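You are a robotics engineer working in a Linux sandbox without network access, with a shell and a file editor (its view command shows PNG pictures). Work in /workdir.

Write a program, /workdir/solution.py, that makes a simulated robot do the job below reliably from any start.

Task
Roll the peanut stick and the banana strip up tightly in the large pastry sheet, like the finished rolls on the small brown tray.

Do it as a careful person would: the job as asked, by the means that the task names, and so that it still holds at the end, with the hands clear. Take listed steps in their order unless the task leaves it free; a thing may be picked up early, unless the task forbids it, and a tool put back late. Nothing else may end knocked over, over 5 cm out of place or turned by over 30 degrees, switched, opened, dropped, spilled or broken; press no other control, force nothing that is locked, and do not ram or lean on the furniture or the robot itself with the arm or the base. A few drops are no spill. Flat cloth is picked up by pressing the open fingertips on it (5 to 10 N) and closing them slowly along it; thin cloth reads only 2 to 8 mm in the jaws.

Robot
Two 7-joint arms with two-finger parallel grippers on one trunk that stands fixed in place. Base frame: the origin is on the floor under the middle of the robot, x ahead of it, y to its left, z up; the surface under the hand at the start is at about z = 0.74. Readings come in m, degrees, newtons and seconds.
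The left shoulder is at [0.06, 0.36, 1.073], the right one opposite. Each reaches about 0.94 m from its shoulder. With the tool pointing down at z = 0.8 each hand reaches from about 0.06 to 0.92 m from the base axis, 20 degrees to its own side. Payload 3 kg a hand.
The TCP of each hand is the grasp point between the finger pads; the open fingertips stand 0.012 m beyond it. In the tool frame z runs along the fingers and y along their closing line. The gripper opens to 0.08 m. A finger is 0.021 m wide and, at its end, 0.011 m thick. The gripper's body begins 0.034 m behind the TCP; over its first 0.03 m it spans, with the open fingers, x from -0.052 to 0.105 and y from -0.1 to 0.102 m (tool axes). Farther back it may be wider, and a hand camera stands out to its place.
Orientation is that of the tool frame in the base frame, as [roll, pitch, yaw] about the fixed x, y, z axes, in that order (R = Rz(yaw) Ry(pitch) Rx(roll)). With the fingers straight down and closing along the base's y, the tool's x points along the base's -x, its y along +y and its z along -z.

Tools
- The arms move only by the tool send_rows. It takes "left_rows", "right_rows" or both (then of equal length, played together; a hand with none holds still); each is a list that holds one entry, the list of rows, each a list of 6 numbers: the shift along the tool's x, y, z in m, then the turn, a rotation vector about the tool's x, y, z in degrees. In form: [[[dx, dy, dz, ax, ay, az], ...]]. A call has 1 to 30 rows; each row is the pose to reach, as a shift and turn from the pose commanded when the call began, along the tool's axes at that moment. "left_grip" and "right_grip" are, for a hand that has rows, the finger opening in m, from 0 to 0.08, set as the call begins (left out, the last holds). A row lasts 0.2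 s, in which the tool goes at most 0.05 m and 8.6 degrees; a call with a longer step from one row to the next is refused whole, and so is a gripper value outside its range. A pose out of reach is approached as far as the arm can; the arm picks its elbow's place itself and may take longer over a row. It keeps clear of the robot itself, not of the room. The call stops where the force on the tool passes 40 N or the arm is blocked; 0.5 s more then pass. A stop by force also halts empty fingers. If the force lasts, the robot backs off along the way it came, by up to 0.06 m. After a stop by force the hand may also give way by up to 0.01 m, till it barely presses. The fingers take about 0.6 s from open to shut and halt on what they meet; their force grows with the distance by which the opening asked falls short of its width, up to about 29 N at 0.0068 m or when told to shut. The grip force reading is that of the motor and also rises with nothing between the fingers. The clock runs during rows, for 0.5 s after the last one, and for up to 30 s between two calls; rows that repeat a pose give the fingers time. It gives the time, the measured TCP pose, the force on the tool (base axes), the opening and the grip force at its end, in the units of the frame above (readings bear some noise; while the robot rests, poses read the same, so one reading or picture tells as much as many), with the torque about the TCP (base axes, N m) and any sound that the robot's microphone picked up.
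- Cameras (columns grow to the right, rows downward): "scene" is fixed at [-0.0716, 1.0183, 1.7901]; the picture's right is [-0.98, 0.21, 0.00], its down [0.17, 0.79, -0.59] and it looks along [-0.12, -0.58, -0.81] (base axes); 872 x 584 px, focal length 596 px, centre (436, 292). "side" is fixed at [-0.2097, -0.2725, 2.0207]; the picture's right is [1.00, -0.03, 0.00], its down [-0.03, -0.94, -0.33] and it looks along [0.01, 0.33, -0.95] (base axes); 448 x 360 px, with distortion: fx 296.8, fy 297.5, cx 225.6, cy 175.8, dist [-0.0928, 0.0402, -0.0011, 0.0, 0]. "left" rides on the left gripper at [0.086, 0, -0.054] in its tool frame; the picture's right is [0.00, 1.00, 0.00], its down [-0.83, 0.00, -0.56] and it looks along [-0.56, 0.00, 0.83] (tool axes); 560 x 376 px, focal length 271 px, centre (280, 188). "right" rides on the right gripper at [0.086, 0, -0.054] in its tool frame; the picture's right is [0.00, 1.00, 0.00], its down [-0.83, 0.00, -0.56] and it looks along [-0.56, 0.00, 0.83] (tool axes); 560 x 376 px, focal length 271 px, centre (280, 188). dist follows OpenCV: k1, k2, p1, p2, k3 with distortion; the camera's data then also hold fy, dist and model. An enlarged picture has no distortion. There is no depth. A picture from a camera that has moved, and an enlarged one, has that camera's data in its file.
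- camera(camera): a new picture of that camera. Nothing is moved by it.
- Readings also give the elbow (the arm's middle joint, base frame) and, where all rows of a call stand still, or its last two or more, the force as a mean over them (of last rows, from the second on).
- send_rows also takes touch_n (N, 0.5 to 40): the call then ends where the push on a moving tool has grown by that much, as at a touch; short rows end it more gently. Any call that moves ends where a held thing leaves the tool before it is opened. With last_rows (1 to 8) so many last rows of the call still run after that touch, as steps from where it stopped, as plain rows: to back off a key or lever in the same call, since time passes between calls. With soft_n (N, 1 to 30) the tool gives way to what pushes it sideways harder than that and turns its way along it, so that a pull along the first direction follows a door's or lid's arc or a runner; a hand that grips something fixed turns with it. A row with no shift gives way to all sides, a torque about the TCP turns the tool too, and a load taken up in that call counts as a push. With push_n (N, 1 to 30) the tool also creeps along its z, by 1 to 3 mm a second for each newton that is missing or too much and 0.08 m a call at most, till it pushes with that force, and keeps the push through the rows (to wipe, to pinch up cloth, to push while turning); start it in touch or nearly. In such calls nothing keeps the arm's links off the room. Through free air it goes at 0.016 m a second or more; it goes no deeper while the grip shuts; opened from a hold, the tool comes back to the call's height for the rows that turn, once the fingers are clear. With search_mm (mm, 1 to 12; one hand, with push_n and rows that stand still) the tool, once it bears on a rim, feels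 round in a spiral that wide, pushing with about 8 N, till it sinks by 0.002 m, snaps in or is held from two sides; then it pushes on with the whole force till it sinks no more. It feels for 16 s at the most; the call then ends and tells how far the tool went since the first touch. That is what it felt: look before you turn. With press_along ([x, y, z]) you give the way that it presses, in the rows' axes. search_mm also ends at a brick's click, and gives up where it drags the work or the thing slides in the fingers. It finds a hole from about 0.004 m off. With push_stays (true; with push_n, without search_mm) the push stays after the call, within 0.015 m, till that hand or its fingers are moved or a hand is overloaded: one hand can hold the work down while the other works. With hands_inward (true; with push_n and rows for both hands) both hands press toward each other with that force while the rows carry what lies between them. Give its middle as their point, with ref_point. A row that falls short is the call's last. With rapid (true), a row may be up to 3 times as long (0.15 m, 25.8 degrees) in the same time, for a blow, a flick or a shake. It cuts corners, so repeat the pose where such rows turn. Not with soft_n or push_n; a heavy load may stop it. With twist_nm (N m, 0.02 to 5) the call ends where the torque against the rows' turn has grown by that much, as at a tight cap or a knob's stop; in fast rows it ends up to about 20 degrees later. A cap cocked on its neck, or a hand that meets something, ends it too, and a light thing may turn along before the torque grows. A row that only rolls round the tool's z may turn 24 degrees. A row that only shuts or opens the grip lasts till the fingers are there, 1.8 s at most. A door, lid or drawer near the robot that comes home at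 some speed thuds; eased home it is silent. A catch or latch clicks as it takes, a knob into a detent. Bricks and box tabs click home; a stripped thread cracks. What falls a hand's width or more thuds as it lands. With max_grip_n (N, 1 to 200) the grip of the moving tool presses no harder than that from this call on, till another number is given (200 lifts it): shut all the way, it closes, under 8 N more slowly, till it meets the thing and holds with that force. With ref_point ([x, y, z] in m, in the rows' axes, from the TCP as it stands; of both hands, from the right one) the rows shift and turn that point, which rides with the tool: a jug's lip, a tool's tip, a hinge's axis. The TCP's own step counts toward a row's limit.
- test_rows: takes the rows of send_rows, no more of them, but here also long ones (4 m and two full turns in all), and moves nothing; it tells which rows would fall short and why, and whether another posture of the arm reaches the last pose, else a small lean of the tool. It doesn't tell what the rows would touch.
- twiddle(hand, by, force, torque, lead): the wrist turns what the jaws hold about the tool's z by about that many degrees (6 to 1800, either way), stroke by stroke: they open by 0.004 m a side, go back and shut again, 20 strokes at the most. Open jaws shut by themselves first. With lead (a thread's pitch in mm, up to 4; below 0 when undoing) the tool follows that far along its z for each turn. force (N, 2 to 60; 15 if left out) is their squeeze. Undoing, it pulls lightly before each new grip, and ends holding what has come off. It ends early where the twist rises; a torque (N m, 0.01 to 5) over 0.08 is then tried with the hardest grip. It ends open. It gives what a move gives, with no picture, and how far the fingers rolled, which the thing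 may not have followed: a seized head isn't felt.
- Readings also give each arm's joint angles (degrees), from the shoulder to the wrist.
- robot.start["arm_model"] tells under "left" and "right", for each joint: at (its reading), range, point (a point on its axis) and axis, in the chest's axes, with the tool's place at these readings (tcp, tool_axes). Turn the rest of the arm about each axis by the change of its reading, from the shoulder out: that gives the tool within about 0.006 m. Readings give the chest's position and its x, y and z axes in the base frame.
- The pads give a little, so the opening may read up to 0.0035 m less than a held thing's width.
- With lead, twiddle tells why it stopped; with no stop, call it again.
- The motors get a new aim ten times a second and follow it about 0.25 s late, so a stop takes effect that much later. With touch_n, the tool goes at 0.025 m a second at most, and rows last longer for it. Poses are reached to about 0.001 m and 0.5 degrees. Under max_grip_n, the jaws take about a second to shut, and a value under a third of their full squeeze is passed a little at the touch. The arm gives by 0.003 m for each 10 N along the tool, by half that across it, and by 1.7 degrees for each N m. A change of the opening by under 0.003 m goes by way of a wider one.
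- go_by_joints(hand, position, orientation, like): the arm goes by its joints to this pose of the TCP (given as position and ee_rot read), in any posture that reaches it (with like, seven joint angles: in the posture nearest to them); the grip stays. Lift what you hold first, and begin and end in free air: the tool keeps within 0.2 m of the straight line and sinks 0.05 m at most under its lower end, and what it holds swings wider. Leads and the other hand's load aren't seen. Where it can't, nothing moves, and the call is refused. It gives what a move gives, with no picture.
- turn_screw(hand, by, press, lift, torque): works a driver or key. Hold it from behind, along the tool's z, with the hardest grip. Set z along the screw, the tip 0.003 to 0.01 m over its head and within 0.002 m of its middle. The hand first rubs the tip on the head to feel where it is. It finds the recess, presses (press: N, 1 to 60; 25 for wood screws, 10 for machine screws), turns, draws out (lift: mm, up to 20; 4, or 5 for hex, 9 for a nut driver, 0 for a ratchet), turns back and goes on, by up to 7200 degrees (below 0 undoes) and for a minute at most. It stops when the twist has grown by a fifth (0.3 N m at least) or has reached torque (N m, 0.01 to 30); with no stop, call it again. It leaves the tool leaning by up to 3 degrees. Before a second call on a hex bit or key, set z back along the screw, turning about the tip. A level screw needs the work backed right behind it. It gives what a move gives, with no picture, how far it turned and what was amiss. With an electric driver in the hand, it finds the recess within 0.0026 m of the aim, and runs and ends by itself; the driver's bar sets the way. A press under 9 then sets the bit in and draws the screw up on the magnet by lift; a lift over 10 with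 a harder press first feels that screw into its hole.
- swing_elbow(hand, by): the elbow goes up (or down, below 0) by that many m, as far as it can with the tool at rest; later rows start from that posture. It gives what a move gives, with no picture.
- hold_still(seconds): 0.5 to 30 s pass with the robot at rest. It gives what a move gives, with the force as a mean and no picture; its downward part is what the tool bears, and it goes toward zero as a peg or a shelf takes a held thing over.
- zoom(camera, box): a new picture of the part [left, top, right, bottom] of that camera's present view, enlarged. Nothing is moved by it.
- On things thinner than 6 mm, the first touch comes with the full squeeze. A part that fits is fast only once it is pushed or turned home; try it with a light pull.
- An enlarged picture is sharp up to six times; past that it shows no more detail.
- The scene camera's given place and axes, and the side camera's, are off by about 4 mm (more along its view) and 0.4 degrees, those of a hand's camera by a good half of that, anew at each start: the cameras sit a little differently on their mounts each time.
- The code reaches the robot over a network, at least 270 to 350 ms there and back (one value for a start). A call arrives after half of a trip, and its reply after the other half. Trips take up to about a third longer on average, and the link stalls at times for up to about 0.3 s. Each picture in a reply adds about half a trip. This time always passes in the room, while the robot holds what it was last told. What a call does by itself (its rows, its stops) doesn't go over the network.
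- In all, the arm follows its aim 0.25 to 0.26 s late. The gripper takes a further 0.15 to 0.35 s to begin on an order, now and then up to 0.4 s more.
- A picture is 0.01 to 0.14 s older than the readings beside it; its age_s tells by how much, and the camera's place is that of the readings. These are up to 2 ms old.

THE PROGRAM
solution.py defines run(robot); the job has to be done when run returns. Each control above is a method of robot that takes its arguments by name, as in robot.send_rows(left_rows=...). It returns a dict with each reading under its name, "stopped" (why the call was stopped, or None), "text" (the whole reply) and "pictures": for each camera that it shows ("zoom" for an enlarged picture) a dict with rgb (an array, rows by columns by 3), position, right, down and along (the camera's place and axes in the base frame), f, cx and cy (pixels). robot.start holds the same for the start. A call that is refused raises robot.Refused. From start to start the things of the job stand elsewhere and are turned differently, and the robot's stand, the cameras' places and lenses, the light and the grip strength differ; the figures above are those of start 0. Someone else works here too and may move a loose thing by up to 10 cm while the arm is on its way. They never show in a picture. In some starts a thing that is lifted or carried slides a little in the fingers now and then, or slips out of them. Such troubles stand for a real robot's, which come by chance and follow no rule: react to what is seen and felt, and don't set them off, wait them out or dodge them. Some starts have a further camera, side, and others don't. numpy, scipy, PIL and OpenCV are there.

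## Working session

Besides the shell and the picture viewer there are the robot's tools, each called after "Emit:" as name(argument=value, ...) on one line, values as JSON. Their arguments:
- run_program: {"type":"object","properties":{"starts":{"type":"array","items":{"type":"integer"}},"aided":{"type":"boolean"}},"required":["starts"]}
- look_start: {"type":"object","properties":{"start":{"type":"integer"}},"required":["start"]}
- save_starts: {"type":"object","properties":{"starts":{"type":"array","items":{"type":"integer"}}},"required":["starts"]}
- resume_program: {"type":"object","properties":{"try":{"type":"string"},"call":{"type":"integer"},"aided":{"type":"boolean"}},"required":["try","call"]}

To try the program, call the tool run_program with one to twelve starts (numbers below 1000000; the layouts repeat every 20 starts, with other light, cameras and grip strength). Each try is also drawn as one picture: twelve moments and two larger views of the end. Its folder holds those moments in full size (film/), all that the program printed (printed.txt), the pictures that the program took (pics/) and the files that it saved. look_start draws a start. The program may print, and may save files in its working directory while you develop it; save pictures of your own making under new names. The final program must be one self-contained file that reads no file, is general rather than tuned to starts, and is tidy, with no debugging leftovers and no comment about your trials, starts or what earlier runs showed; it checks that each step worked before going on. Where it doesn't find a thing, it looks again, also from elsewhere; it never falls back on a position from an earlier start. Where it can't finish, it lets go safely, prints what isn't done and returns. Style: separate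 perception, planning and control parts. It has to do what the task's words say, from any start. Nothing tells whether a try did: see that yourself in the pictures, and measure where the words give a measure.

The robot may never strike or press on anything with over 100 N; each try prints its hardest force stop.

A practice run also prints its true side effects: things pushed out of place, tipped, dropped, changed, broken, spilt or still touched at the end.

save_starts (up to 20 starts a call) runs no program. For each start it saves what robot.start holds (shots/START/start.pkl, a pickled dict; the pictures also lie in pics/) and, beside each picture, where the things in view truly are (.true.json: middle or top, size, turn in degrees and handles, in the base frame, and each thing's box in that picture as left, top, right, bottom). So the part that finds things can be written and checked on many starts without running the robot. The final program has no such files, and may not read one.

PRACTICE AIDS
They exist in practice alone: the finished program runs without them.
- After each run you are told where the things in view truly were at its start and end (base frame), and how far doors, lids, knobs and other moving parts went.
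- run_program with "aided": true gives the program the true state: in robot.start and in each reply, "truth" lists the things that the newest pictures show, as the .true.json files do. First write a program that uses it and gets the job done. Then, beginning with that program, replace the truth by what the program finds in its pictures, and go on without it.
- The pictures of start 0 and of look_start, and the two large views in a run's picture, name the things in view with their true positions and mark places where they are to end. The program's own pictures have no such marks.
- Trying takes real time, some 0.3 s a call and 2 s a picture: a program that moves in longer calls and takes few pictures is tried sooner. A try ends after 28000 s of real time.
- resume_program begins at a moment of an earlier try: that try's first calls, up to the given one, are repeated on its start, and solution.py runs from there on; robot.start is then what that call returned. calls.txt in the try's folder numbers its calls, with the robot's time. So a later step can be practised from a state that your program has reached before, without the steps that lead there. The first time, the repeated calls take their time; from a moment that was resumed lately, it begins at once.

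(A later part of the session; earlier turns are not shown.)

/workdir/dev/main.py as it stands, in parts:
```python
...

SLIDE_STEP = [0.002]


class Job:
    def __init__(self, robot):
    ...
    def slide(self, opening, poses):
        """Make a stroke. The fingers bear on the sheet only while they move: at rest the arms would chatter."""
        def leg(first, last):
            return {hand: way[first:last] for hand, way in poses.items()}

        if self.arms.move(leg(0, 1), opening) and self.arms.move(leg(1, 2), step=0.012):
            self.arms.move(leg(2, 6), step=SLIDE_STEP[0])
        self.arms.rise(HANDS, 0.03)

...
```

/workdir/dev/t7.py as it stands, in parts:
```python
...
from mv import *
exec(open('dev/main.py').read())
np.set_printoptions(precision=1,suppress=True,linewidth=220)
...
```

Emit:
run_program(starts=[601,602,606,610,612,618,621,626,629,631,636,638], aided=true)

```text
start 601: the program ran to its end; ended at 72 s after 37 calls; force stops 0; side effects: none; picture: runs/035_start601/film.png
truly, at the start (base frame, m): large pastry sheet middle [0.429, -0.15, 0.756]; peanut stick middle [0.457, 0.11, 0.752], turned -90.0 degrees; banana strip middle [0.57, 0.19, 0.748], turned -95.0 degrees; filling dish middle [0.485, 0.11, 0.745], turned -90.0 degrees; blue pastry board middle [0.47, -0.147, 0.748], turned -96.0 degrees
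truly, at the end (base frame, m): large pastry sheet middle [0.506, -0.153, 0.756]; peanut stick middle [0.457, 0.11, 0.752], turned -90.0 degrees; banana strip middle [0.57, 0.19, 0.748], turned -95.0 degrees; blue pastry board middle [0.471, -0.147, 0.748], turned -96.0 degrees; filling dish middle [0.485, 0.11, 0.745], turned -90.0 degrees; finished pastry roll middle [0.716, -0.062, 0.754], turned -91.0 degrees; small brown tray middle [0.746, -0.064, 0.751], turned -94.0 degrees; finished pastry roll middle [0.774, -0.066, 0.754], turned -98.0 degrees
GIVEUP stop here

start 602: the program ran to its end; ended at 74 s after 38 calls; force stops 0; side effects: none; picture: runs/035_start602/film.png
truly, at the start (base frame, m): large pastry sheet middle [0.429, -0.1, 0.756]; peanut stick middle [0.345, 0.157, 0.748], turned -78.0 degrees; banana strip middle [0.49, 0.205, 0.752], turned 173.0 degrees; filling dish middle [0.485, 0.16, 0.745], turned -90.0 degrees; finished pastry roll middle [0.716, -0.013, 0.754], turned -100.0 degrees; blue pastry board middle [0.467, -0.097, 0.748], turned -83.0 degrees; finished pastry roll middle [0.773, -0.026, 0.754], turned -107.0 degrees; small brown tray middle [0.746, -0.02, 0.751], turned -103.0 degrees
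truly, at the end (base frame, m): large pastry sheet middle [0.504, -0.098, 0.756]; peanut stick middle [0.345, 0.157, 0.748], turned -78.0 degrees; banana strip middle [0.49, 0.205, 0.752], turned 173.0 degrees; blue pastry board middle [0.468, -0.097, 0.748], turned -83.0 degrees; filling dish middle [0.485, 0.16, 0.745], turned -90.0 degrees; finished pastry roll middle [0.716, -0.013, 0.754], turned -100.0 degrees; small brown tray middle [0.746, -0.02, 0.751], turned -103.0 degrees; finished pastry roll middle [0.773, -0.026, 0.754], turned -107.0 degrees
GIVEUP stop here

start 606: the program ran to its end; ended at 69 s after 38 calls; force stops 0; side effects: none; picture: runs/035_start606/film.png
truly, at the start (base frame, m): large pastry sheet middle [0.479, -0.15, 0.756]; peanut stick middle [0.402, 0.085, 0.748], turned -73.0 degrees; banana strip middle [0.563, 0.11, 0.752], turned -90.0 degrees; filling dish middle [0.535, 0.11, 0.745], turned -90.0 degrees; blue pastry board middle [0.512, -0.154, 0.748], turned -98.0 degrees; finished pastry roll middle [0.751, 0.022, 0.754], turned -81.0 degrees; small brown tray middle [0.781, 0.025, 0.751], turned -84.0 degrees; finished pastry roll middle [0.808, 0.028, 0.754], turned -88.0 degrees
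truly, at the end (base frame, m): large pastry sheet middle [0.549, -0.154, 0.756]; peanut stick middle [0.402, 0.085, 0.748], turned -73.0 degrees; banana strip middle [0.563, 0.11, 0.752], turned -90.0 degrees; blue pastry board middle [0.512, -0.154, 0.748], turned -98.0 degrees; finished pastry roll middle [0.751, 0.022, 0.754], turned -81.0 degrees; filling dish middle [0.535, 0.11, 0.745], turned -90.0 degrees; small brown tray middle [0.781, 0.025, 0.751], turned -84.0 degrees; finished pastry roll middle [0.808, 0.028, 0.754], turned -88.0 degrees
GIVEUP stop here

start 610: the program ran to its end; ended at 84 s after 45 calls; force stops 0; side effects: none; picture: runs/035_start610/film.png
truly, at the start (base frame, m): large pastry sheet middle [0.479, -0.05, 0.755]; peanut stick middle [0.4, 0.232, 0.748], turned -69.0 degrees; banana strip middle [0.694, 0.234, 0.748], turned 42.0 degrees; filling dish middle [0.535, 0.21, 0.745], turned -90.0 degrees; blue pastry board middle [0.526, -0.041, 0.748], turned -86.0 degrees; finished pastry roll middle [0.766, -0.048, 0.754], turned -89.0 degrees; small brown tray middle [0.797, -0.05, 0.751], turned -92.0 degrees; finished pastry roll middle [0.824, -0.051, 0.754], turned -96.0 degrees
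truly, at the end (base frame, m): large pastry sheet middle [0.562, -0.05, 0.756]; peanut stick middle [0.4, 0.232, 0.748], turned -69.0 degrees; banana strip middle [0.694, 0.234, 0.748], turned 42.0 degrees; blue pastry board middle [0.526, -0.041, 0.748], turned -86.0 degrees; filling dish middle [0.535, 0.21, 0.745], turned -90.0 degrees; finished pastry roll middle [0.766, -0.048, 0.754], turned -89.0 degrees; small brown tray middle [0.797, -0.05, 0.751], turned -92.0 degrees; finished pastry roll middle [0.824, -0.051, 0.754], turned -96.0 degrees
GIVEUP stop here

start 612: the program ran to its end; ended at 69 s after 36 calls; force stops 0; side effects: none; picture: runs/035_start612/film.png
truly, at the start (base frame, m): large pastry sheet middle [0.329, 0.0, 0.756]; peanut stick middle [0.328, 0.275, 0.752], turned -88.0 degrees; banana strip middle [0.413, 0.26, 0.752], turned -90.0 degrees; finished pastry roll middle [0.598, 0.059, 0.754], turned -86.0 degrees; finished pastry roll middle [0.656, 0.06, 0.754], turned -93.0 degrees; small brown tray middle [0.628, 0.059, 0.751], turned -89.0 degrees; blue pastry board middle [0.345, 0.007, 0.748], turned -92.0 degrees; filling dish middle [0.385, 0.26, 0.745], turned -90.0 degrees
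truly, at the end (base frame, m): large pastry sheet middle [0.379, 0.001, 0.756]; peanut stick middle [0.328, 0.275, 0.752], turned -88.0 degrees; banana strip middle [0.413, 0.26, 0.752], turned -90.0 degrees; blue pastry board middle [0.345, 0.007, 0.748], turned -92.0 degrees; filling dish middle [0.385, 0.26, 0.745], turned -90.0 degrees; finished pastry roll middle [0.598, 0.059, 0.754], turned -86.0 degrees; small brown tray middle [0.628, 0.059, 0.751], turned -89.0 degrees; finished pastry roll middle [0.656, 0.06, 0.754], turned -93.0 degrees
GIVEUP stop here

start 618: the program ran to its end; ended at 78 s after 38 calls; force stops 0; side effects: none; picture: runs/035_start618/film.png
truly, at the start (base frame, m): large pastry sheet middle [0.479, -0.1, 0.756]; peanut stick middle [0.517, 0.149, 0.752], turned 88.0 degrees; banana strip middle [0.563, 0.16, 0.752], turned -90.0 degrees; blue pastry board middle [0.511, -0.104, 0.748], turned -80.0 degrees; filling dish middle [0.535, 0.16, 0.745], turned -90.0 degrees; finished pastry roll middle [0.764, -0.055, 0.754], turned -90.0 degrees; small brown tray middle [0.794, -0.056, 0.751], turned -93.0 degrees; finished pastry roll middle [0.822, -0.057, 0.754], turned -97.0 degrees
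truly, at the end (base frame, m): large pastry sheet middle [0.546, -0.097, 0.756]; peanut stick middle [0.517, 0.149, 0.752], turned 88.0 degrees; banana strip middle [0.563, 0.16, 0.752], turned -90.0 degrees; blue pastry board middle [0.511, -0.104, 0.748], turned -80.0 degrees; filling dish middle [0.535, 0.16, 0.745], turned -90.0 degrees; finished pastry roll middle [0.764, -0.055, 0.754], turned -90.0 degrees; small brown tray middle [0.794, -0.056, 0.751], turned -93.0 degrees; finished pastry roll middle [0.822, -0.057, 0.754], turned -97.0 degrees
GIVEUP stop here

start 621: the program ran to its end; ended at 72 s after 37 calls; force stops 0; side effects: none; picture: runs/035_start621/film.png
truly, at the start (base frame, m): large pastry sheet middle [0.429, -0.15, 0.756]; peanut stick middle [0.457, 0.11, 0.752], turned -90.0 degrees; banana strip middle [0.57, 0.19, 0.748], turned -95.0 degrees; blue pastry board middle [0.47, -0.147, 0.748], turned -96.0 degrees; filling dish middle [0.485, 0.11, 0.745], turned -90.0 degrees; finished pastry roll middle [0.716, -0.062, 0.754], turned -91.0 degrees; small brown tray middle [0.746, -0.064, 0.751], turned -94.0 degrees; finished pastry roll middle [0.774, -0.066, 0.754], turned -98.0 degrees
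truly, at the end (base frame, m): large pastry sheet middle [0.505, -0.152, 0.756]; peanut stick middle [0.457, 0.11, 0.752], turned -90.0 degrees; banana strip middle [0.57, 0.19, 0.748], turned -95.0 degrees; blue pastry board middle [0.471, -0.147, 0.748], turned -96.0 degrees; filling dish middle [0.485, 0.11, 0.745], turned -90.0 degrees; finished pastry roll middle [0.716, -0.062, 0.754], turned -91.0 degrees; small brown tray middle [0.746, -0.064, 0.751], turned -94.0 degrees; finished pastry roll middle [0.774, -0.066, 0.754], turned -98.0 degrees
GIVEUP stop here

start 626: the program ran to its end; ended at 72 s after 38 calls; force stops 0; side effects: none; picture: runs/035_start626/film.png
truly, at the start (base frame, m): large pastry sheet middle [0.479, -0.15, 0.756]; peanut stick middle [0.402, 0.085, 0.748], turned -73.0 degrees; banana strip middle [0.563, 0.11, 0.752], turned -90.0 degrees; blue pastry board middle [0.512, -0.154, 0.748], turned -98.0 degrees; filling dish middle [0.535, 0.11, 0.745], turned -90.0 degrees; finished pastry roll middle [0.751, 0.022, 0.754], turned -81.0 degrees; small brown tray middle [0.781, 0.025, 0.751], turned -84.0 degrees; finished pastry roll middle [0.808, 0.028, 0.754], turned -88.0 degrees
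truly, at the end (base frame, m): large pastry sheet middle [0.548, -0.153, 0.756]; peanut stick middle [0.402, 0.085, 0.748], turned -73.0 degrees; banana strip middle [0.563, 0.11, 0.752], turned -90.0 degrees; blue pastry board middle [0.512, -0.154, 0.748], turned -98.0 degrees; finished pastry roll middle [0.751, 0.022, 0.754], turned -81.0 degrees; filling dish middle [0.535, 0.11, 0.745], turned -90.0 degrees; small brown tray middle [0.781, 0.025, 0.751], turned -84.0 degrees; finished pastry roll middle [0.808, 0.028, 0.754], turned -88.0 degrees
GIVEUP stop here

start 629: the program ran to its end; ended at 66 s after 36 calls; force stops 0; side effects: none; picture: runs/035_start629/film.png
truly, at the start (base frame, m): large pastry sheet middle [0.329, 0.0, 0.756]; peanut stick middle [0.259, 0.286, 0.748], turned 156.0 degrees; banana strip middle [0.385, 0.3, 0.752], turned 147.0 degrees; blue pastry board middle [0.362, -0.003, 0.748], turned -91.0 degrees; finished pastry roll middle [0.61, 0.082, 0.754], turned -80.0 degrees; small brown tray middle [0.641, 0.086, 0.751], turned -83.0 degrees; filling dish middle [0.387, 0.291, 0.745], turned -84.0 degrees; finished pastry roll middle [0.668, 0.09, 0.754], turned -87.0 degrees
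truly, at the end (base frame, m): large pastry sheet middle [0.398, -0.001, 0.756]; peanut stick middle [0.259, 0.286, 0.748], turned 156.0 degrees; banana strip middle [0.385, 0.3, 0.752], turned 147.0 degrees; blue pastry board middle [0.363, -0.003, 0.748], turned -91.0 degrees; finished pastry roll middle [0.61, 0.082, 0.754], turned -80.0 degrees; filling dish middle [0.387, 0.291, 0.745], turned -84.0 degrees; small brown tray middle [0.641, 0.086, 0.751], turned -83.0 degrees; finished pastry roll middle [0.668, 0.09, 0.754], turned -87.0 degrees
GIVEUP stop here

start 631: the program ran to its end; ended at 64 s after 36 calls; force stops 0; side effects: none; picture: runs/035_start631/film.png
truly, at the start (base frame, m): large pastry sheet middle [0.329, 0.0, 0.756]; peanut stick middle [0.268, 0.223, 0.748], turned -97.0 degrees; banana strip middle [0.525, 0.34, 0.748], turned -92.0 degrees; finished pastry roll middle [0.6, 0.015, 0.754], turned -99.0 degrees; finished pastry roll middle [0.657, 0.003, 0.754], turned -106.0 degrees; small brown tray middle [0.63, 0.009, 0.751], turned -102.0 degrees; filling dish middle [0.385, 0.26, 0.745], turned -90.0 degrees; blue pastry board middle [0.363, 0.007, 0.748], turned -90.0 degrees
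truly, at the end (base frame, m): large pastry sheet middle [0.399, 0.0, 0.756]; peanut stick middle [0.268, 0.223, 0.748], turned -97.0 degrees; banana strip middle [0.525, 0.34, 0.748], turned -92.0 degrees; blue pastry board middle [0.363, 0.007, 0.748], turned -90.0 degrees; filling dish middle [0.385, 0.26, 0.745], turned -90.0 degrees; finished pastry roll middle [0.6, 0.015, 0.754], turned -99.0 degrees; small brown tray middle [0.63, 0.009, 0.751], turned -102.0 degrees; finished pastry roll middle [0.657, 0.003, 0.754], turned -106.0 degrees
GIVEUP stop here

start 636: the program ran to its end; ended at 69 s after 38 calls; force stops 0; side effects: none; picture: runs/035_start636/film.png
truly, at the start (base frame, m): large pastry sheet middle [0.479, -0.1, 0.756]; peanut stick middle [0.558, 0.154, 0.752], turned 61.0 degrees; banana strip middle [0.671, 0.187, 0.748], turned 102.0 degrees; filling dish middle [0.535, 0.16, 0.745], turned -90.0 degrees; blue pastry board middle [0.496, -0.098, 0.748], turned -98.0 degrees; finished pastry roll middle [0.756, -0.02, 0.754], turned -95.0 degrees; small brown tray middle [0.786, -0.024, 0.751], turned -98.0 degrees
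truly, at the end (base frame, m): large pastry sheet middle [0.531, -0.101, 0.756]; peanut stick middle [0.558, 0.154, 0.752], turned 61.0 degrees; banana strip middle [0.671, 0.187, 0.748], turned 102.0 degrees; blue pastry board middle [0.496, -0.098, 0.748], turned -98.0 degrees; filling dish middle [0.535, 0.16, 0.745], turned -90.0 degrees; finished pastry roll middle [0.756, -0.02, 0.754], turned -95.0 degrees; small brown tray middle [0.786, -0.024, 0.751], turned -98.0 degrees; finished pastry roll middle [0.813, -0.028, 0.754], turned -102.0 degrees
GIVEUP stop here

start 638: the program ran to its end; ended at 71 s after 38 calls; force stops 0; side effects: none; picture: runs/035_start638/film.png
truly, at the start (base frame, m): large pastry sheet middle [0.479, -0.1, 0.756]; peanut stick middle [0.517, 0.149, 0.752], turned 88.0 degrees; banana strip middle [0.563, 0.16, 0.752], turned -90.0 degrees; filling dish middle [0.535, 0.16, 0.745], turned -90.0 degrees; blue pastry board middle [0.511, -0.104, 0.748], turned -80.0 degrees; finished pastry roll middle [0.764, -0.055, 0.754], turned -90.0 degrees; small brown tray middle [0.794, -0.056, 0.751], turned -93.0 degrees; finished pastry roll middle [0.822, -0.057, 0.754], turned -97.0 degrees
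truly, at the end (base frame, m): large pastry sheet middle [0.545, -0.097, 0.756]; peanut stick middle [0.517, 0.149, 0.752], turned 88.0 degrees; banana strip middle [0.563, 0.16, 0.752], turned -90.0 degrees; blue pastry board middle [0.511, -0.104, 0.748], turned -80.0 degrees; filling dish middle [0.535, 0.16, 0.745], turned -90.0 degrees; finished pastry roll middle [0.764, -0.055, 0.754], turned -90.0 degrees; small brown tray middle [0.794, -0.056, 0.751], turned -93.0 degrees; finished pastry roll middle [0.822, -0.057, 0.754], turned -97.0 degrees
GIVEUP stop here
```

```bash
cd /workdir && for d in runs/035_*; do echo == $d; grep -v -e search_board -e find_board $d/log.txt | cut -c1-150; done; grep slideout runs/035_start612/calls.log | cut -c1-220
```

```text
== runs/035_start601
[42] survey 60.0 -> . Board([ 471.1 -147.7] -5.55) sheet u[  51.   35. -131. -118.] v-7 p[-39. 255.  -4.] b[ 66. 346.  -8.]
[42] edge 1 -> Edge(v -0.5 u [36.5, 50.3]) 
[56] survey 60.0 -> . Board([ 471.4 -147.4] -5.57) sheet u[ 77. -92. -84.  86.] v-5 p[-39. 255.  -4.] b[ 65. 345.  -8.]
[56] edge 1 -> Edge(v -2.5 u [78.0, 85.5]) 
[71] survey 60.0 -> . Board([ 471.7 -147.7] -5.58) sheet u[120. -49. -51. 119.] v-2 p[-40. 255.  -4.] b[ 65. 346.  -8.]
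[71] edge 1 -> Edge(v -2.5 u [120.5, 119.3]) 
[71] slide_out 1 -> (Edge(v -2.5 u [120.5, 119.3]), .) 
[71] GIVEUP stop here
== runs/035_start602
[43] survey 60.0 -> . Board([467.9 -96.3] 7.77) sheet u[  34.   57. -112. -133.] v2 p[-88. 268.  -8.] b[ 63. 296.  -4.]
[43] edge 1 -> Edge(v -7.0 u [55.3, 37.0]) 
[58] survey 60.0 -> . Board([468.  -96.1] 7.68) sheet u[ 77.  88. -81. -92.] v-3 p[-88. 267.  -8.] b[ 62. 295.  -4.]
[58] edge 1 -> Edge(v -6.0 u [87.5, 79.0]) 
[73] survey 60.0 -> . Board([467.8 -96.1] 7.70) sheet u[120. 120. -50. -49.] v-6 p[-88. 267.  -8.] b[ 62. 295.  -4.]
[73] edge 1 -> Edge(v -5.0 u [119.5, 121.0]) 
[73] slide_out 1 -> (Edge(v -5.0 u [119.5, 121.0]), .) 
[73] GIVEUP stop here
== runs/035_start606
[40] survey 60.0 -> . Board([ 511.7 -153.2] -8.39) sheet u[  64.   39. -128. -104.] v-2 p[-143.  220.   -8.] b[ 12. 268.  -4.]
[40] edge 1 -> Edge(v 7.5 u [41.5, 60.8]) 
[55] survey 60.0 -> . Board([ 511.9 -153.7] -8.33) sheet u[ 81. -89. -77.  91.] v3 p[-143.  220.   -8.] b[ 12. 268.  -4.]
[55] edge 1 -> Edge(v 7.0 u [81.0, 89.5]) 
[68] survey 60.0 -> . Board([ 512.3 -152.9] -8.39) sheet u[120. -50. -47. 120.] v4 p[-144.  219.   -8.] b[ 12. 267.  -4.]
[68] edge 1 -> Edge(v 5.0 u [119.5, 120.0]) 
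[68] slide_out 1 -> (Edge(v 5.0 u [119.5, 120.0]), .) 
[68] GIVEUP stop here
== runs/035_start610
[43] survey 60.0 -> . Board([525.6 -40.5] 3.77) sheet u[  32.   43. -125. -132.] v-7 p[-107.  280.   -8.] b[186. 263.  -8.]
[43] edge 1 -> Edge(v -10.5 u [42.0, 33.5]) 
[57] survey 60.0 -> . Board([525.7 -40.4] 3.73) sheet u[ 77.  71. -98. -91.] v-13 p[-108.  280.   -8.] b[186. 263.  -8.]
[57] edge 1 -> Edge(v -10.0 u [71.5, 76.5]) 
[70] survey 60.0 -> . Board([525.8 -40.9] 3.79) sheet u[ 98.  95. -75. -70.] v-12 p[-108.  281.   -8.] b[186. 263.  -8.]
[70] edge 1 -> Edge(v -10.5 u [95.0, 97.5]) 
[83] survey 60.0 -> . Board([525.8 -40.5] 3.82) sheet u[121. 119. -50. -47.] v-12 p[-107.  280.   -8.] b[186. 263.  -8.]
[83] edge 1 -> Edge(v -10.0 u [119.5, 121.0]) 
[83] slide_out 1 -> (Edge(v -10.0 u [119.5, 121.0]), .) 
[83] GIVEUP stop here
== runs/035_start612
[41] survey 60.0 -> . Board([343.9   8.7] -1.56) sheet u[  73.   68. -102.  -97.] v-9 p[-23. 266.  -4.] b[ 62. 253.  -4.]
[41] edge 1 -> Edge(v -7.0 u [67.5, 71.5]) 
[55] survey 60.0 -> . Board([344.1   8.4] -1.53) sheet u[ 95.  95. -75. -75.] v-7 p[-23. 266.  -4.] b[ 62. 253.  -4.]
[55] edge 1 -> Edge(v -6.5 u [94.0, 95.0]) 
[68] survey 60.0 -> . Board([344.    9.2] -1.60) sheet u[121. -49. -50. 120.] v-7 p[-23. 265.  -4.] b[ 62. 253.  -4.]
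[68] edge 1 -> Edge(v -7.0 u [120.0, 119.0]) 
[68] slide_out 1 -> (Edge(v -7.0 u [120.0, 119.0]), .) 
[68] GIVEUP stop here
== runs/035_start618
[46] survey 60.0 -> . Board([ 511.2 -105.9] 9.50) sheet u[  39.   67. -101. -129.] v11 p[ 48. 250.  -4.] b[ 95. 254.  -4.]
[46] edge 1 -> Edge(v -0.5 u [65.3, 41.5]) 
[62] survey 60.0 -> . Board([ 511.3 -105. ] 9.48) sheet u[ 77.  93. -76. -92.] v7 p[ 47. 250.  -4.] b[ 95. 253.  -4.]
[62] edge 1 -> Edge(v 0.0 u [92.0, 78.0]) 
[77] survey 60.0 -> . Board([ 511.6 -105.3] 9.56) sheet u[119. 120. -49. -50.] v2 p[ 48. 250.  -4.] b[ 95. 253.  -4.]
[77] edge 1 -> Edge(v 1.0 u [120.0, 119.0]) 
[77] slide_out 1 -> (Edge(v 1.0 u [120.0, 119.0]), .) 
[77] GIVEUP stop here
== runs/035_start621
[44] survey 60.0 -> . Board([ 471.1 -146.4] -5.48) sheet u[  51.   35. -131. -118.] v-8 p[-38. 254.  -4.] b[ 66. 344.  -8.]
[44] edge 1 -> Edge(v -1.5 u [36.5, 50.0]) 
[56] survey 60.0 -> . Board([ 471.2 -146.5] -5.50) sheet u[ 76. -93. -83.  86.] v-5 p[-39. 254.  -4.] b[ 66. 344.  -8.]
[56] edge 1 -> Edge(v -1.0 u [77.5, 85.5]) 
[71] survey 60.0 -> . Board([ 471.6 -145.9] -5.55) sheet u[118. -51. -49. 120.] v-3 p[-39. 253.  -4.] b[ 65. 344.  -8.]
[71] edge 1 -> Edge(v -1.0 u [119.0, 120.5]) 
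[71] slide_out 1 -> (Edge(v -1.0 u [119.0, 120.5]), .) 
[71] GIVEUP stop here
== runs/035_start626
[44] survey 60.0 -> . Board([ 512.3 -155. ] -8.49) sheet u[  63.   38. -129. -105.] v0 p[-145.  221.   -8.] b[ 11. 270.  -4.]
[44] edge 1 -> Edge(v 8.5 u [40.8, 60.8]) 
[58] survey 60.0 -> . Board([ 512.5 -154.8] -8.45) sheet u[ 79. -92. -78.  90.] v4 p[-145.  221.   -8.] b[ 11. 269.  -4.]
[58] edge 1 -> Edge(v 7.0 u [79.5, 89.0]) 
[71] survey 60.0 -> . Board([ 512.5 -154.7] -8.42) sheet u[119. -50. -48. 122.] v7 p[-144.  221.   -8.] b[ 11. 269.  -4.]
[71] edge 1 -> Edge(v 6.5 u [119.0, 120.8]) 
[71] slide_out 1 -> (Edge(v 6.5 u [119.0, 120.8]), .) 
[71] GIVEUP stop here
== runs/035_start629
[39] survey 60.0 -> . Board([362.3  -4.2] -1.36) sheet u[  54.   50. -120. -116.] v3 p[-110.  288.   -8.] b[ 15. 305.  -4.]
[39] edge 1 -> Edge(v 4.0 u [49.5, 52.5]) 
[52] survey 60.0 -> . Board([362.5  -3.8] -1.36) sheet u[ 86.  85. -85. -84.] v4 p[-110.  287.   -8.] b[ 15. 304.  -4.]
[52] edge 1 -> Edge(v 3.5 u [85.0, 85.5]) 
[65] survey 60.0 -> . Board([362.6  -3.9] -1.26) sheet u[120. 119. -50. -50.] v4 p[-110.  288.   -8.] b[ 16. 304.  -4.]
[65] edge 1 -> Edge(v 3.0 u [119.0, 119.5]) 
[65] slide_out 1 -> (Edge(v 3.0 u [119.0, 119.5]), .) 
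[65] GIVEUP stop here
== runs/035_start631
[39] survey 60.0 -> . Board([363.3   7.2] -0.01) sheet u[  51.   51. -119. -119.] v-7 p[-95. 216.  -8.] b[162. 333.  -8.]
[39] edge 1 -> Edge(v -7.0 u [50.5, 51.0]) 
[51] survey 60.0 -> . Board([363.3   6.8] 0.06) sheet u[ 85.  86. -84. -85.] v-6 p[-95. 216.  -8.] b[162. 333.  -8.]
[51] edge 1 -> Edge(v -6.5 u [85.5, 84.5]) 
[63] survey 60.0 -> . Board([363.3   6.4] 0.08) sheet u[120. 121. -49. -49.] v-7 p[-95. 217.  -8.] b[162. 333.  -8.]
[63] edge 1 -> Edge(v -6.5 u [120.5, 120.0]) 
[63] slide_out 1 -> (Edge(v -6.5 u [120.5, 120.0]), .) 
[63] GIVEUP stop here
== runs/035_start636
[44] survey 60.0 -> . Board([495.8 -98.1] -8.14) sheet u[  80.   56. -113.  -88.] v-4 p[ 26. 258.  -4.] b[133. 307.  -8.]
[44] edge 1 -> Edge(v 4.5 u [57.8, 77.8]) 
[56] survey 60.0 -> . Board([496.1 -97.4] -8.30) sheet u[ 88. -81. -69.  99.] v-2 p[ 25. 258.  -4.] b[132. 307.  -8.]
[56] edge 1 -> Edge(v 3.0 u [89.3, 98.0]) 
[68] survey 60.0 -> . Board([496.2 -96.9] -8.20) sheet u[119. -51. -49. 121.] v1 p[ 25. 257.  -4.] b[133. 306.  -8.]
[68] edge 1 -> Edge(v 2.0 u [119.0, 120.0]) 
[68] slide_out 1 -> (Edge(v 2.0 u [119.0, 120.0]), .) 
[68] GIVEUP stop here
== runs/035_start638
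[44] survey 60.0 -> . Board([ 511.3 -104.9] 9.71) sheet u[  38.   67. -100. -129.] v10 p[ 48. 249.  -4.] b[ 96. 252.  -4.]
[44] edge 1 -> Edge(v -0.5 u [65.3, 41.5]) 
[57] survey 60.0 -> . Board([ 511.4 -105.1] 9.72) sheet u[ 80.  94. -76. -89.] v6 p[ 48. 250.  -4.] b[ 96. 253.  -4.]
[57] edge 1 -> Edge(v 0.5 u [92.5, 81.5]) 
[70] survey 60.0 -> . Board([ 511.6 -105.2] 9.76) sheet u[119. 120. -50. -50.] v2 p[ 48. 250.  -4.] b[ 96. 253.  -4.]
[70] edge 1 -> Edge(v 2.0 u [120.0, 119.5]) 
[70] slide_out 1 -> (Edge(v 2.0 u [120.0, 119.5]), .) 
[70] GIVEUP stop here
[41.4] slideout1 send_rows {'max_grip_n': 200, 'left_rows': 1, 'left_grip': 0.08} | l [ 60.9 105.1 109.9] F[-0.2, -0.4, -0.3] w 0.0801 g 0.1 | r [  61.2 -106.4  109.5] F[0.2, 0.3, -0.2] w 0.0799 g 0.0 
[44.8] slideout1 send_rows {'max_grip_n': 200, 'left_rows': 3, 'left_grip': 0.012} | l [27.5 53.4 42.5] F[0.5, 0.0, 0.1] w 0.0122 g 0.0 | r [ 34.3 -65.4  41.5] F[0.6, 0.1, 0.7] w 0.0121 g 0.1 
[46.5] slideout1 send_rows {'left_rows': 4} | l [30.1 54.   4.7] F[0.8, 0.4, 0.0] w 0.0122 g 0.1 | r [ 33.6 -66.9   5. ] F[0.1, -0.7, 0.2] w 0.0121 g 0.0 
[51.3] slideout1 send_rows {'left_rows': 20} | l [58.4 52.   4.2] F[0.2, 0.6, 0.3] w 0.0122 g 0.0 | r [ 58.6 -67.6   3.9] F[0.2, 0.4, -0.5] w 0.0121 g 0.1 
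[52.8] slideout1 send_rows {'left_rows': 3} | l [58.3 52.5 35. ] F[0.8, 0.3, 0.3] w 0.0122 g 0.1 | r [ 57.6 -67.1  34.5] F[0.5, 0.2, 0.7] w 0.0121 g 0.0 
[54.8] slideout1 send_rows {'max_grip_n': 200, 'left_rows': 3, 'left_grip': 0.08} | l [ 58.5 105.6 110.9] F[0.6, -0.3, -0.1] w 0.0798 g 0.1 | r [  62.1 -105.1  109.7] F[0.0, 0.0, -0.2] w 0.0801 g 0.1 
[57.9] slideout1 send_rows {'max_grip_n': 200, 'left_rows': 2, 'left_grip': 0.012} | l [57.4 52.9 40.5] F[0.1, -0.4, 0.6] w 0.0117 g 0.1 | r [ 55.3 -67.7  41.2] F[-0.9, 0.3, 0.3] w 0.0119 g 0.1 
[59.6] slideout1 send_rows {'left_rows': 4} | l [56.1 52.7  4.2] F[0.9, 0.6, -0.3] w 0.0117 g 0.1 | r [ 57.4 -66.6   4.7] F[-0.6, 1.0, 0.0] w 0.0119 g 0.2 
[64.3] slideout1 send_rows {'left_rows': 19} | l [84.  53.7  3. ] F[0.5, 0.1, 0.6] w 0.0117 g 0.0 | r [ 83.8 -66.1   4.8] F[0.0, 0.1, 0.2] w 0.0119 g 0.1 
[65.8] slideout1 send_rows {'left_rows': 3} | l [84.6 54.5 34.3] F[0.1, -0.2, 0.0] w 0.0117 g 0.0 | r [ 83.8 -65.   35. ] F[0.2, -0.4, 0.2] w 0.0119 g 0.0 
[67.7] slideout1 send_rows {'max_grip_n': 200, 'left_rows': 3, 'left_grip': 0.08} | l [ 59.  104.4 107.4] F[-0.1, -0.1, -0.2] w 0.0796 g 0.0 | r [  59.9 -106.1  108.7] F[-0.7, 0.3, 0.0] w 0.0798 g 0.1 
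```

```bash
cd /workdir && python3 - <<'E'
s=open('dev/main.py').read()
s=s.replace("SLIDE_STEP = [0.002]\n\n\n","")
s=s.replace("step=SLIDE_STEP[0]","step=0.0025")
open('dev/main.py','w').write(s)
E
cat dev/main.py dev/hook.py > solution.py; python3 -c "import ast;ast.parse(open('solution.py').read())"; grep -n "the job" -A4 dev/main.py | head -20
```

```text
540:# ----------------------------------------------------------------------------------------------------- the job
541-
542-class Job:
543-    def __init__(self, robot):
544-        self.arms, self.eyes = Arms(robot), Eyes(robot)
```

Emit:
run_program(starts=[640,646,652,658,650,653], aided=true)

```text
start 640: the program ran to its end; ended at 303 s after 162 calls; force stops 0; side effects: none; picture: runs/036_start640/film.png
truly, at the start (base frame, m): large pastry sheet middle [0.429, 0.0, 0.756]; peanut stick middle [0.43, 0.288, 0.752], turned -89.0 degrees; banana strip middle [0.353, 0.304, 0.748], turned -64.0 degrees; blue pastry board middle [0.444, 0.011, 0.748], turned -93.0 degrees; filling dish middle [0.458, 0.289, 0.745], turned -89.0 degrees
truly, at the end (base frame, m): large pastry sheet middle [0.401, 0.002, 0.767]; peanut stick middle [0.395, 0.0, 0.765], turned -92.0 degrees; banana strip middle [0.412, 0.003, 0.765], turned -92.0 degrees; filling dish middle [0.458, 0.289, 0.745], turned -89.0 degrees; blue pastry board middle [0.444, 0.011, 0.748], turned -93.0 degrees; finished pastry roll middle [0.704, 0.088, 0.754], turned -73.0 degrees; small brown tray middle [0.734, 0.096, 0.751], turned -76.0 degrees; finished pastry roll middle [0.76, 0.102, 0.754], turned -80.0 degrees

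start 646: the program ran to its end; ended at 305 s after 173 calls; force stops 0; side effects: none; picture: runs/036_start646/film.png
truly, at the start (base frame, m): large pastry sheet middle [0.479, -0.15, 0.756]; peanut stick middle [0.402, 0.085, 0.748], turned -73.0 degrees; banana strip middle [0.563, 0.11, 0.752], turned -90.0 degrees; filling dish middle [0.535, 0.11, 0.745], turned -90.0 degrees; finished pastry roll middle [0.751, 0.022, 0.754], turned -81.0 degrees; blue pastry board middle [0.512, -0.154, 0.748], turned -98.0 degrees; small brown tray middle [0.781, 0.025, 0.751], turned -84.0 degrees; finished pastry roll middle [0.808, 0.028, 0.754], turned -88.0 degrees
truly, at the end (base frame, m): large pastry sheet middle [0.479, -0.144, 0.767]; peanut stick middle [0.469, -0.147, 0.765], turned -98.0 degrees; banana strip middle [0.485, -0.145, 0.765], turned -98.0 degrees; filling dish middle [0.535, 0.11, 0.745], turned -90.0 degrees; blue pastry board middle [0.512, -0.154, 0.748], turned -98.0 degrees; finished pastry roll middle [0.751, 0.022, 0.754], turned -81.0 degrees; small brown tray middle [0.781, 0.025, 0.751], turned -84.0 degrees; finished pastry roll middle [0.808, 0.028, 0.754], turned -88.0 degrees

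start 652: the program ran to its end; ended at 459 s after 254 calls; force stops 3, the hardest at 40 N; side effects: none; picture: runs/036_start652/film.png
truly, at the start (base frame, m): large pastry sheet middle [0.329, 0.0, 0.756]; peanut stick middle [0.328, 0.275, 0.752], turned -88.0 degrees; banana strip middle [0.413, 0.26, 0.752], turned -90.0 degrees; finished pastry roll middle [0.598, 0.059, 0.754], turned -86.0 degrees; blue pastry board middle [0.345, 0.007, 0.748], turned -92.0 degrees; small brown tray middle [0.628, 0.06, 0.751], turned -89.0 degrees; finished pastry roll middle [0.656, 0.06, 0.754], turned -93.0 degrees; filling dish middle [0.385, 0.26, 0.745], turned -90.0 degrees
truly, at the end (base frame, m): large pastry sheet middle [0.277, 0.007, 0.761]; peanut stick middle [0.282, 0.008, 0.765], turned -92.0 degrees; banana strip middle [0.298, 0.009, 0.765], turned -92.0 degrees; filling dish middle [0.385, 0.26, 0.745], turned -90.0 degrees; blue pastry board middle [0.345, 0.008, 0.748], turned -92.0 degrees; finished pastry roll middle [0.598, 0.059, 0.754], turned -86.0 degrees; small brown tray middle [0.628, 0.06, 0.751], turned -89.0 degrees; finished pastry roll middle [0.656, 0.06, 0.754], turned -93.0 degrees
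GIVEUP the near flap of the sheet could not be wound round the fillings

start 658: the program ran to its end; ended at 307 s after 166 calls; force stops 1, the hardest at 40 N; side effects: none; picture: runs/036_start658/film.png
truly, at the start (base frame, m): large pastry sheet middle [0.479, -0.1, 0.756]; peanut stick middle [0.517, 0.149, 0.752], turned 88.0 degrees; banana strip middle [0.563, 0.16, 0.752], turned -90.0 degrees; filling dish middle [0.535, 0.16, 0.745], turned -90.0 degrees; blue pastry board middle [0.511, -0.104, 0.748], turned -80.0 degrees; finished pastry roll middle [0.764, -0.055, 0.754], turned -90.0 degrees; small brown tray middle [0.794, -0.056, 0.751], turned -93.0 degrees; finished pastry roll middle [0.822, -0.057, 0.754], turned -97.0 degrees
truly, at the end (base frame, m): large pastry sheet middle [0.473, -0.109, 0.767]; peanut stick middle [0.466, -0.107, 0.765], turned 99.0 degrees; banana strip middle [0.481, -0.105, 0.765], turned -81.0 degrees; filling dish middle [0.535, 0.16, 0.745], turned -90.0 degrees; blue pastry board middle [0.511, -0.104, 0.748], turned -80.0 degrees; finished pastry roll middle [0.764, -0.055, 0.754], turned -90.0 degrees; small brown tray middle [0.794, -0.056, 0.751], turned -93.0 degrees; finished pastry roll middle [0.822, -0.057, 0.754], turned -97.0 degrees

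start 650: the program ran to its end; ended at 332 s after 173 calls; force stops 0; side effects: none; picture: runs/036_start650/film.png
truly, at the start (base frame, m): large pastry sheet middle [0.479, -0.05, 0.755]; peanut stick middle [0.4, 0.232, 0.748], turned -69.0 degrees; banana strip middle [0.694, 0.234, 0.748], turned 42.0 degrees; blue pastry board middle [0.526, -0.041, 0.748], turned -86.0 degrees; filling dish middle [0.535, 0.21, 0.745], turned -90.0 degrees; finished pastry roll middle [0.766, -0.048, 0.754], turned -89.0 degrees; small brown tray middle [0.797, -0.05, 0.751], turned -92.0 degrees; finished pastry roll middle [0.824, -0.051, 0.754], turned -96.0 degrees
truly, at the end (base frame, m): large pastry sheet middle [0.481, -0.056, 0.768]; peanut stick middle [0.472, -0.065, 0.765], turned -91.0 degrees; banana strip middle [0.488, -0.071, 0.765], turned 89.0 degrees; filling dish middle [0.535, 0.21, 0.745], turned -90.0 degrees; blue pastry board middle [0.526, -0.041, 0.748], turned -86.0 degrees; finished pastry roll middle [0.766, -0.048, 0.754], turned -89.0 degrees; small brown tray middle [0.797, -0.05, 0.751], turned -92.0 degrees; finished pastry roll middle [0.824, -0.051, 0.754], turned -96.0 degrees

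start 653: the program ran to its end; ended at 171 s after 94 calls; force stops 0; side effects: none; picture: runs/036_start653/film.png
truly, at the start (base frame, m): large pastry sheet middle [0.379, 0.05, 0.756]; peanut stick middle [0.552, 0.379, 0.748], turned 101.0 degrees; banana strip middle [0.465, 0.29, 0.752], turned -105.0 degrees; finished pastry roll middle [0.658, 0.096, 0.754], turned -115.0 degrees; blue pastry board middle [0.39, 0.053, 0.748], turned -84.0 degrees; small brown tray middle [0.685, 0.081, 0.751], turned -118.0 degrees; finished pastry roll middle [0.709, 0.068, 0.754], turned -122.0 degrees; filling dish middle [0.435, 0.31, 0.745], turned -90.0 degrees
truly, at the end (base frame, m): large pastry sheet middle [0.426, 0.051, 0.756]; peanut stick middle [0.424, 0.048, 0.765], turned 96.0 degrees; banana strip middle [0.44, 0.051, 0.765], turned -84.0 degrees; filling dish middle [0.435, 0.31, 0.745], turned -90.0 degrees; blue pastry board middle [0.39, 0.053, 0.748], turned -84.0 degrees; finished pastry roll middle [0.658, 0.096, 0.754], turned -115.0 degrees; small brown tray middle [0.685, 0.081, 0.751], turned -118.0 degrees; finished pastry roll middle [0.709, 0.068, 0.754], turned -122.0 degrees
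GIVEUP the fillings are no longer on the sheet
```

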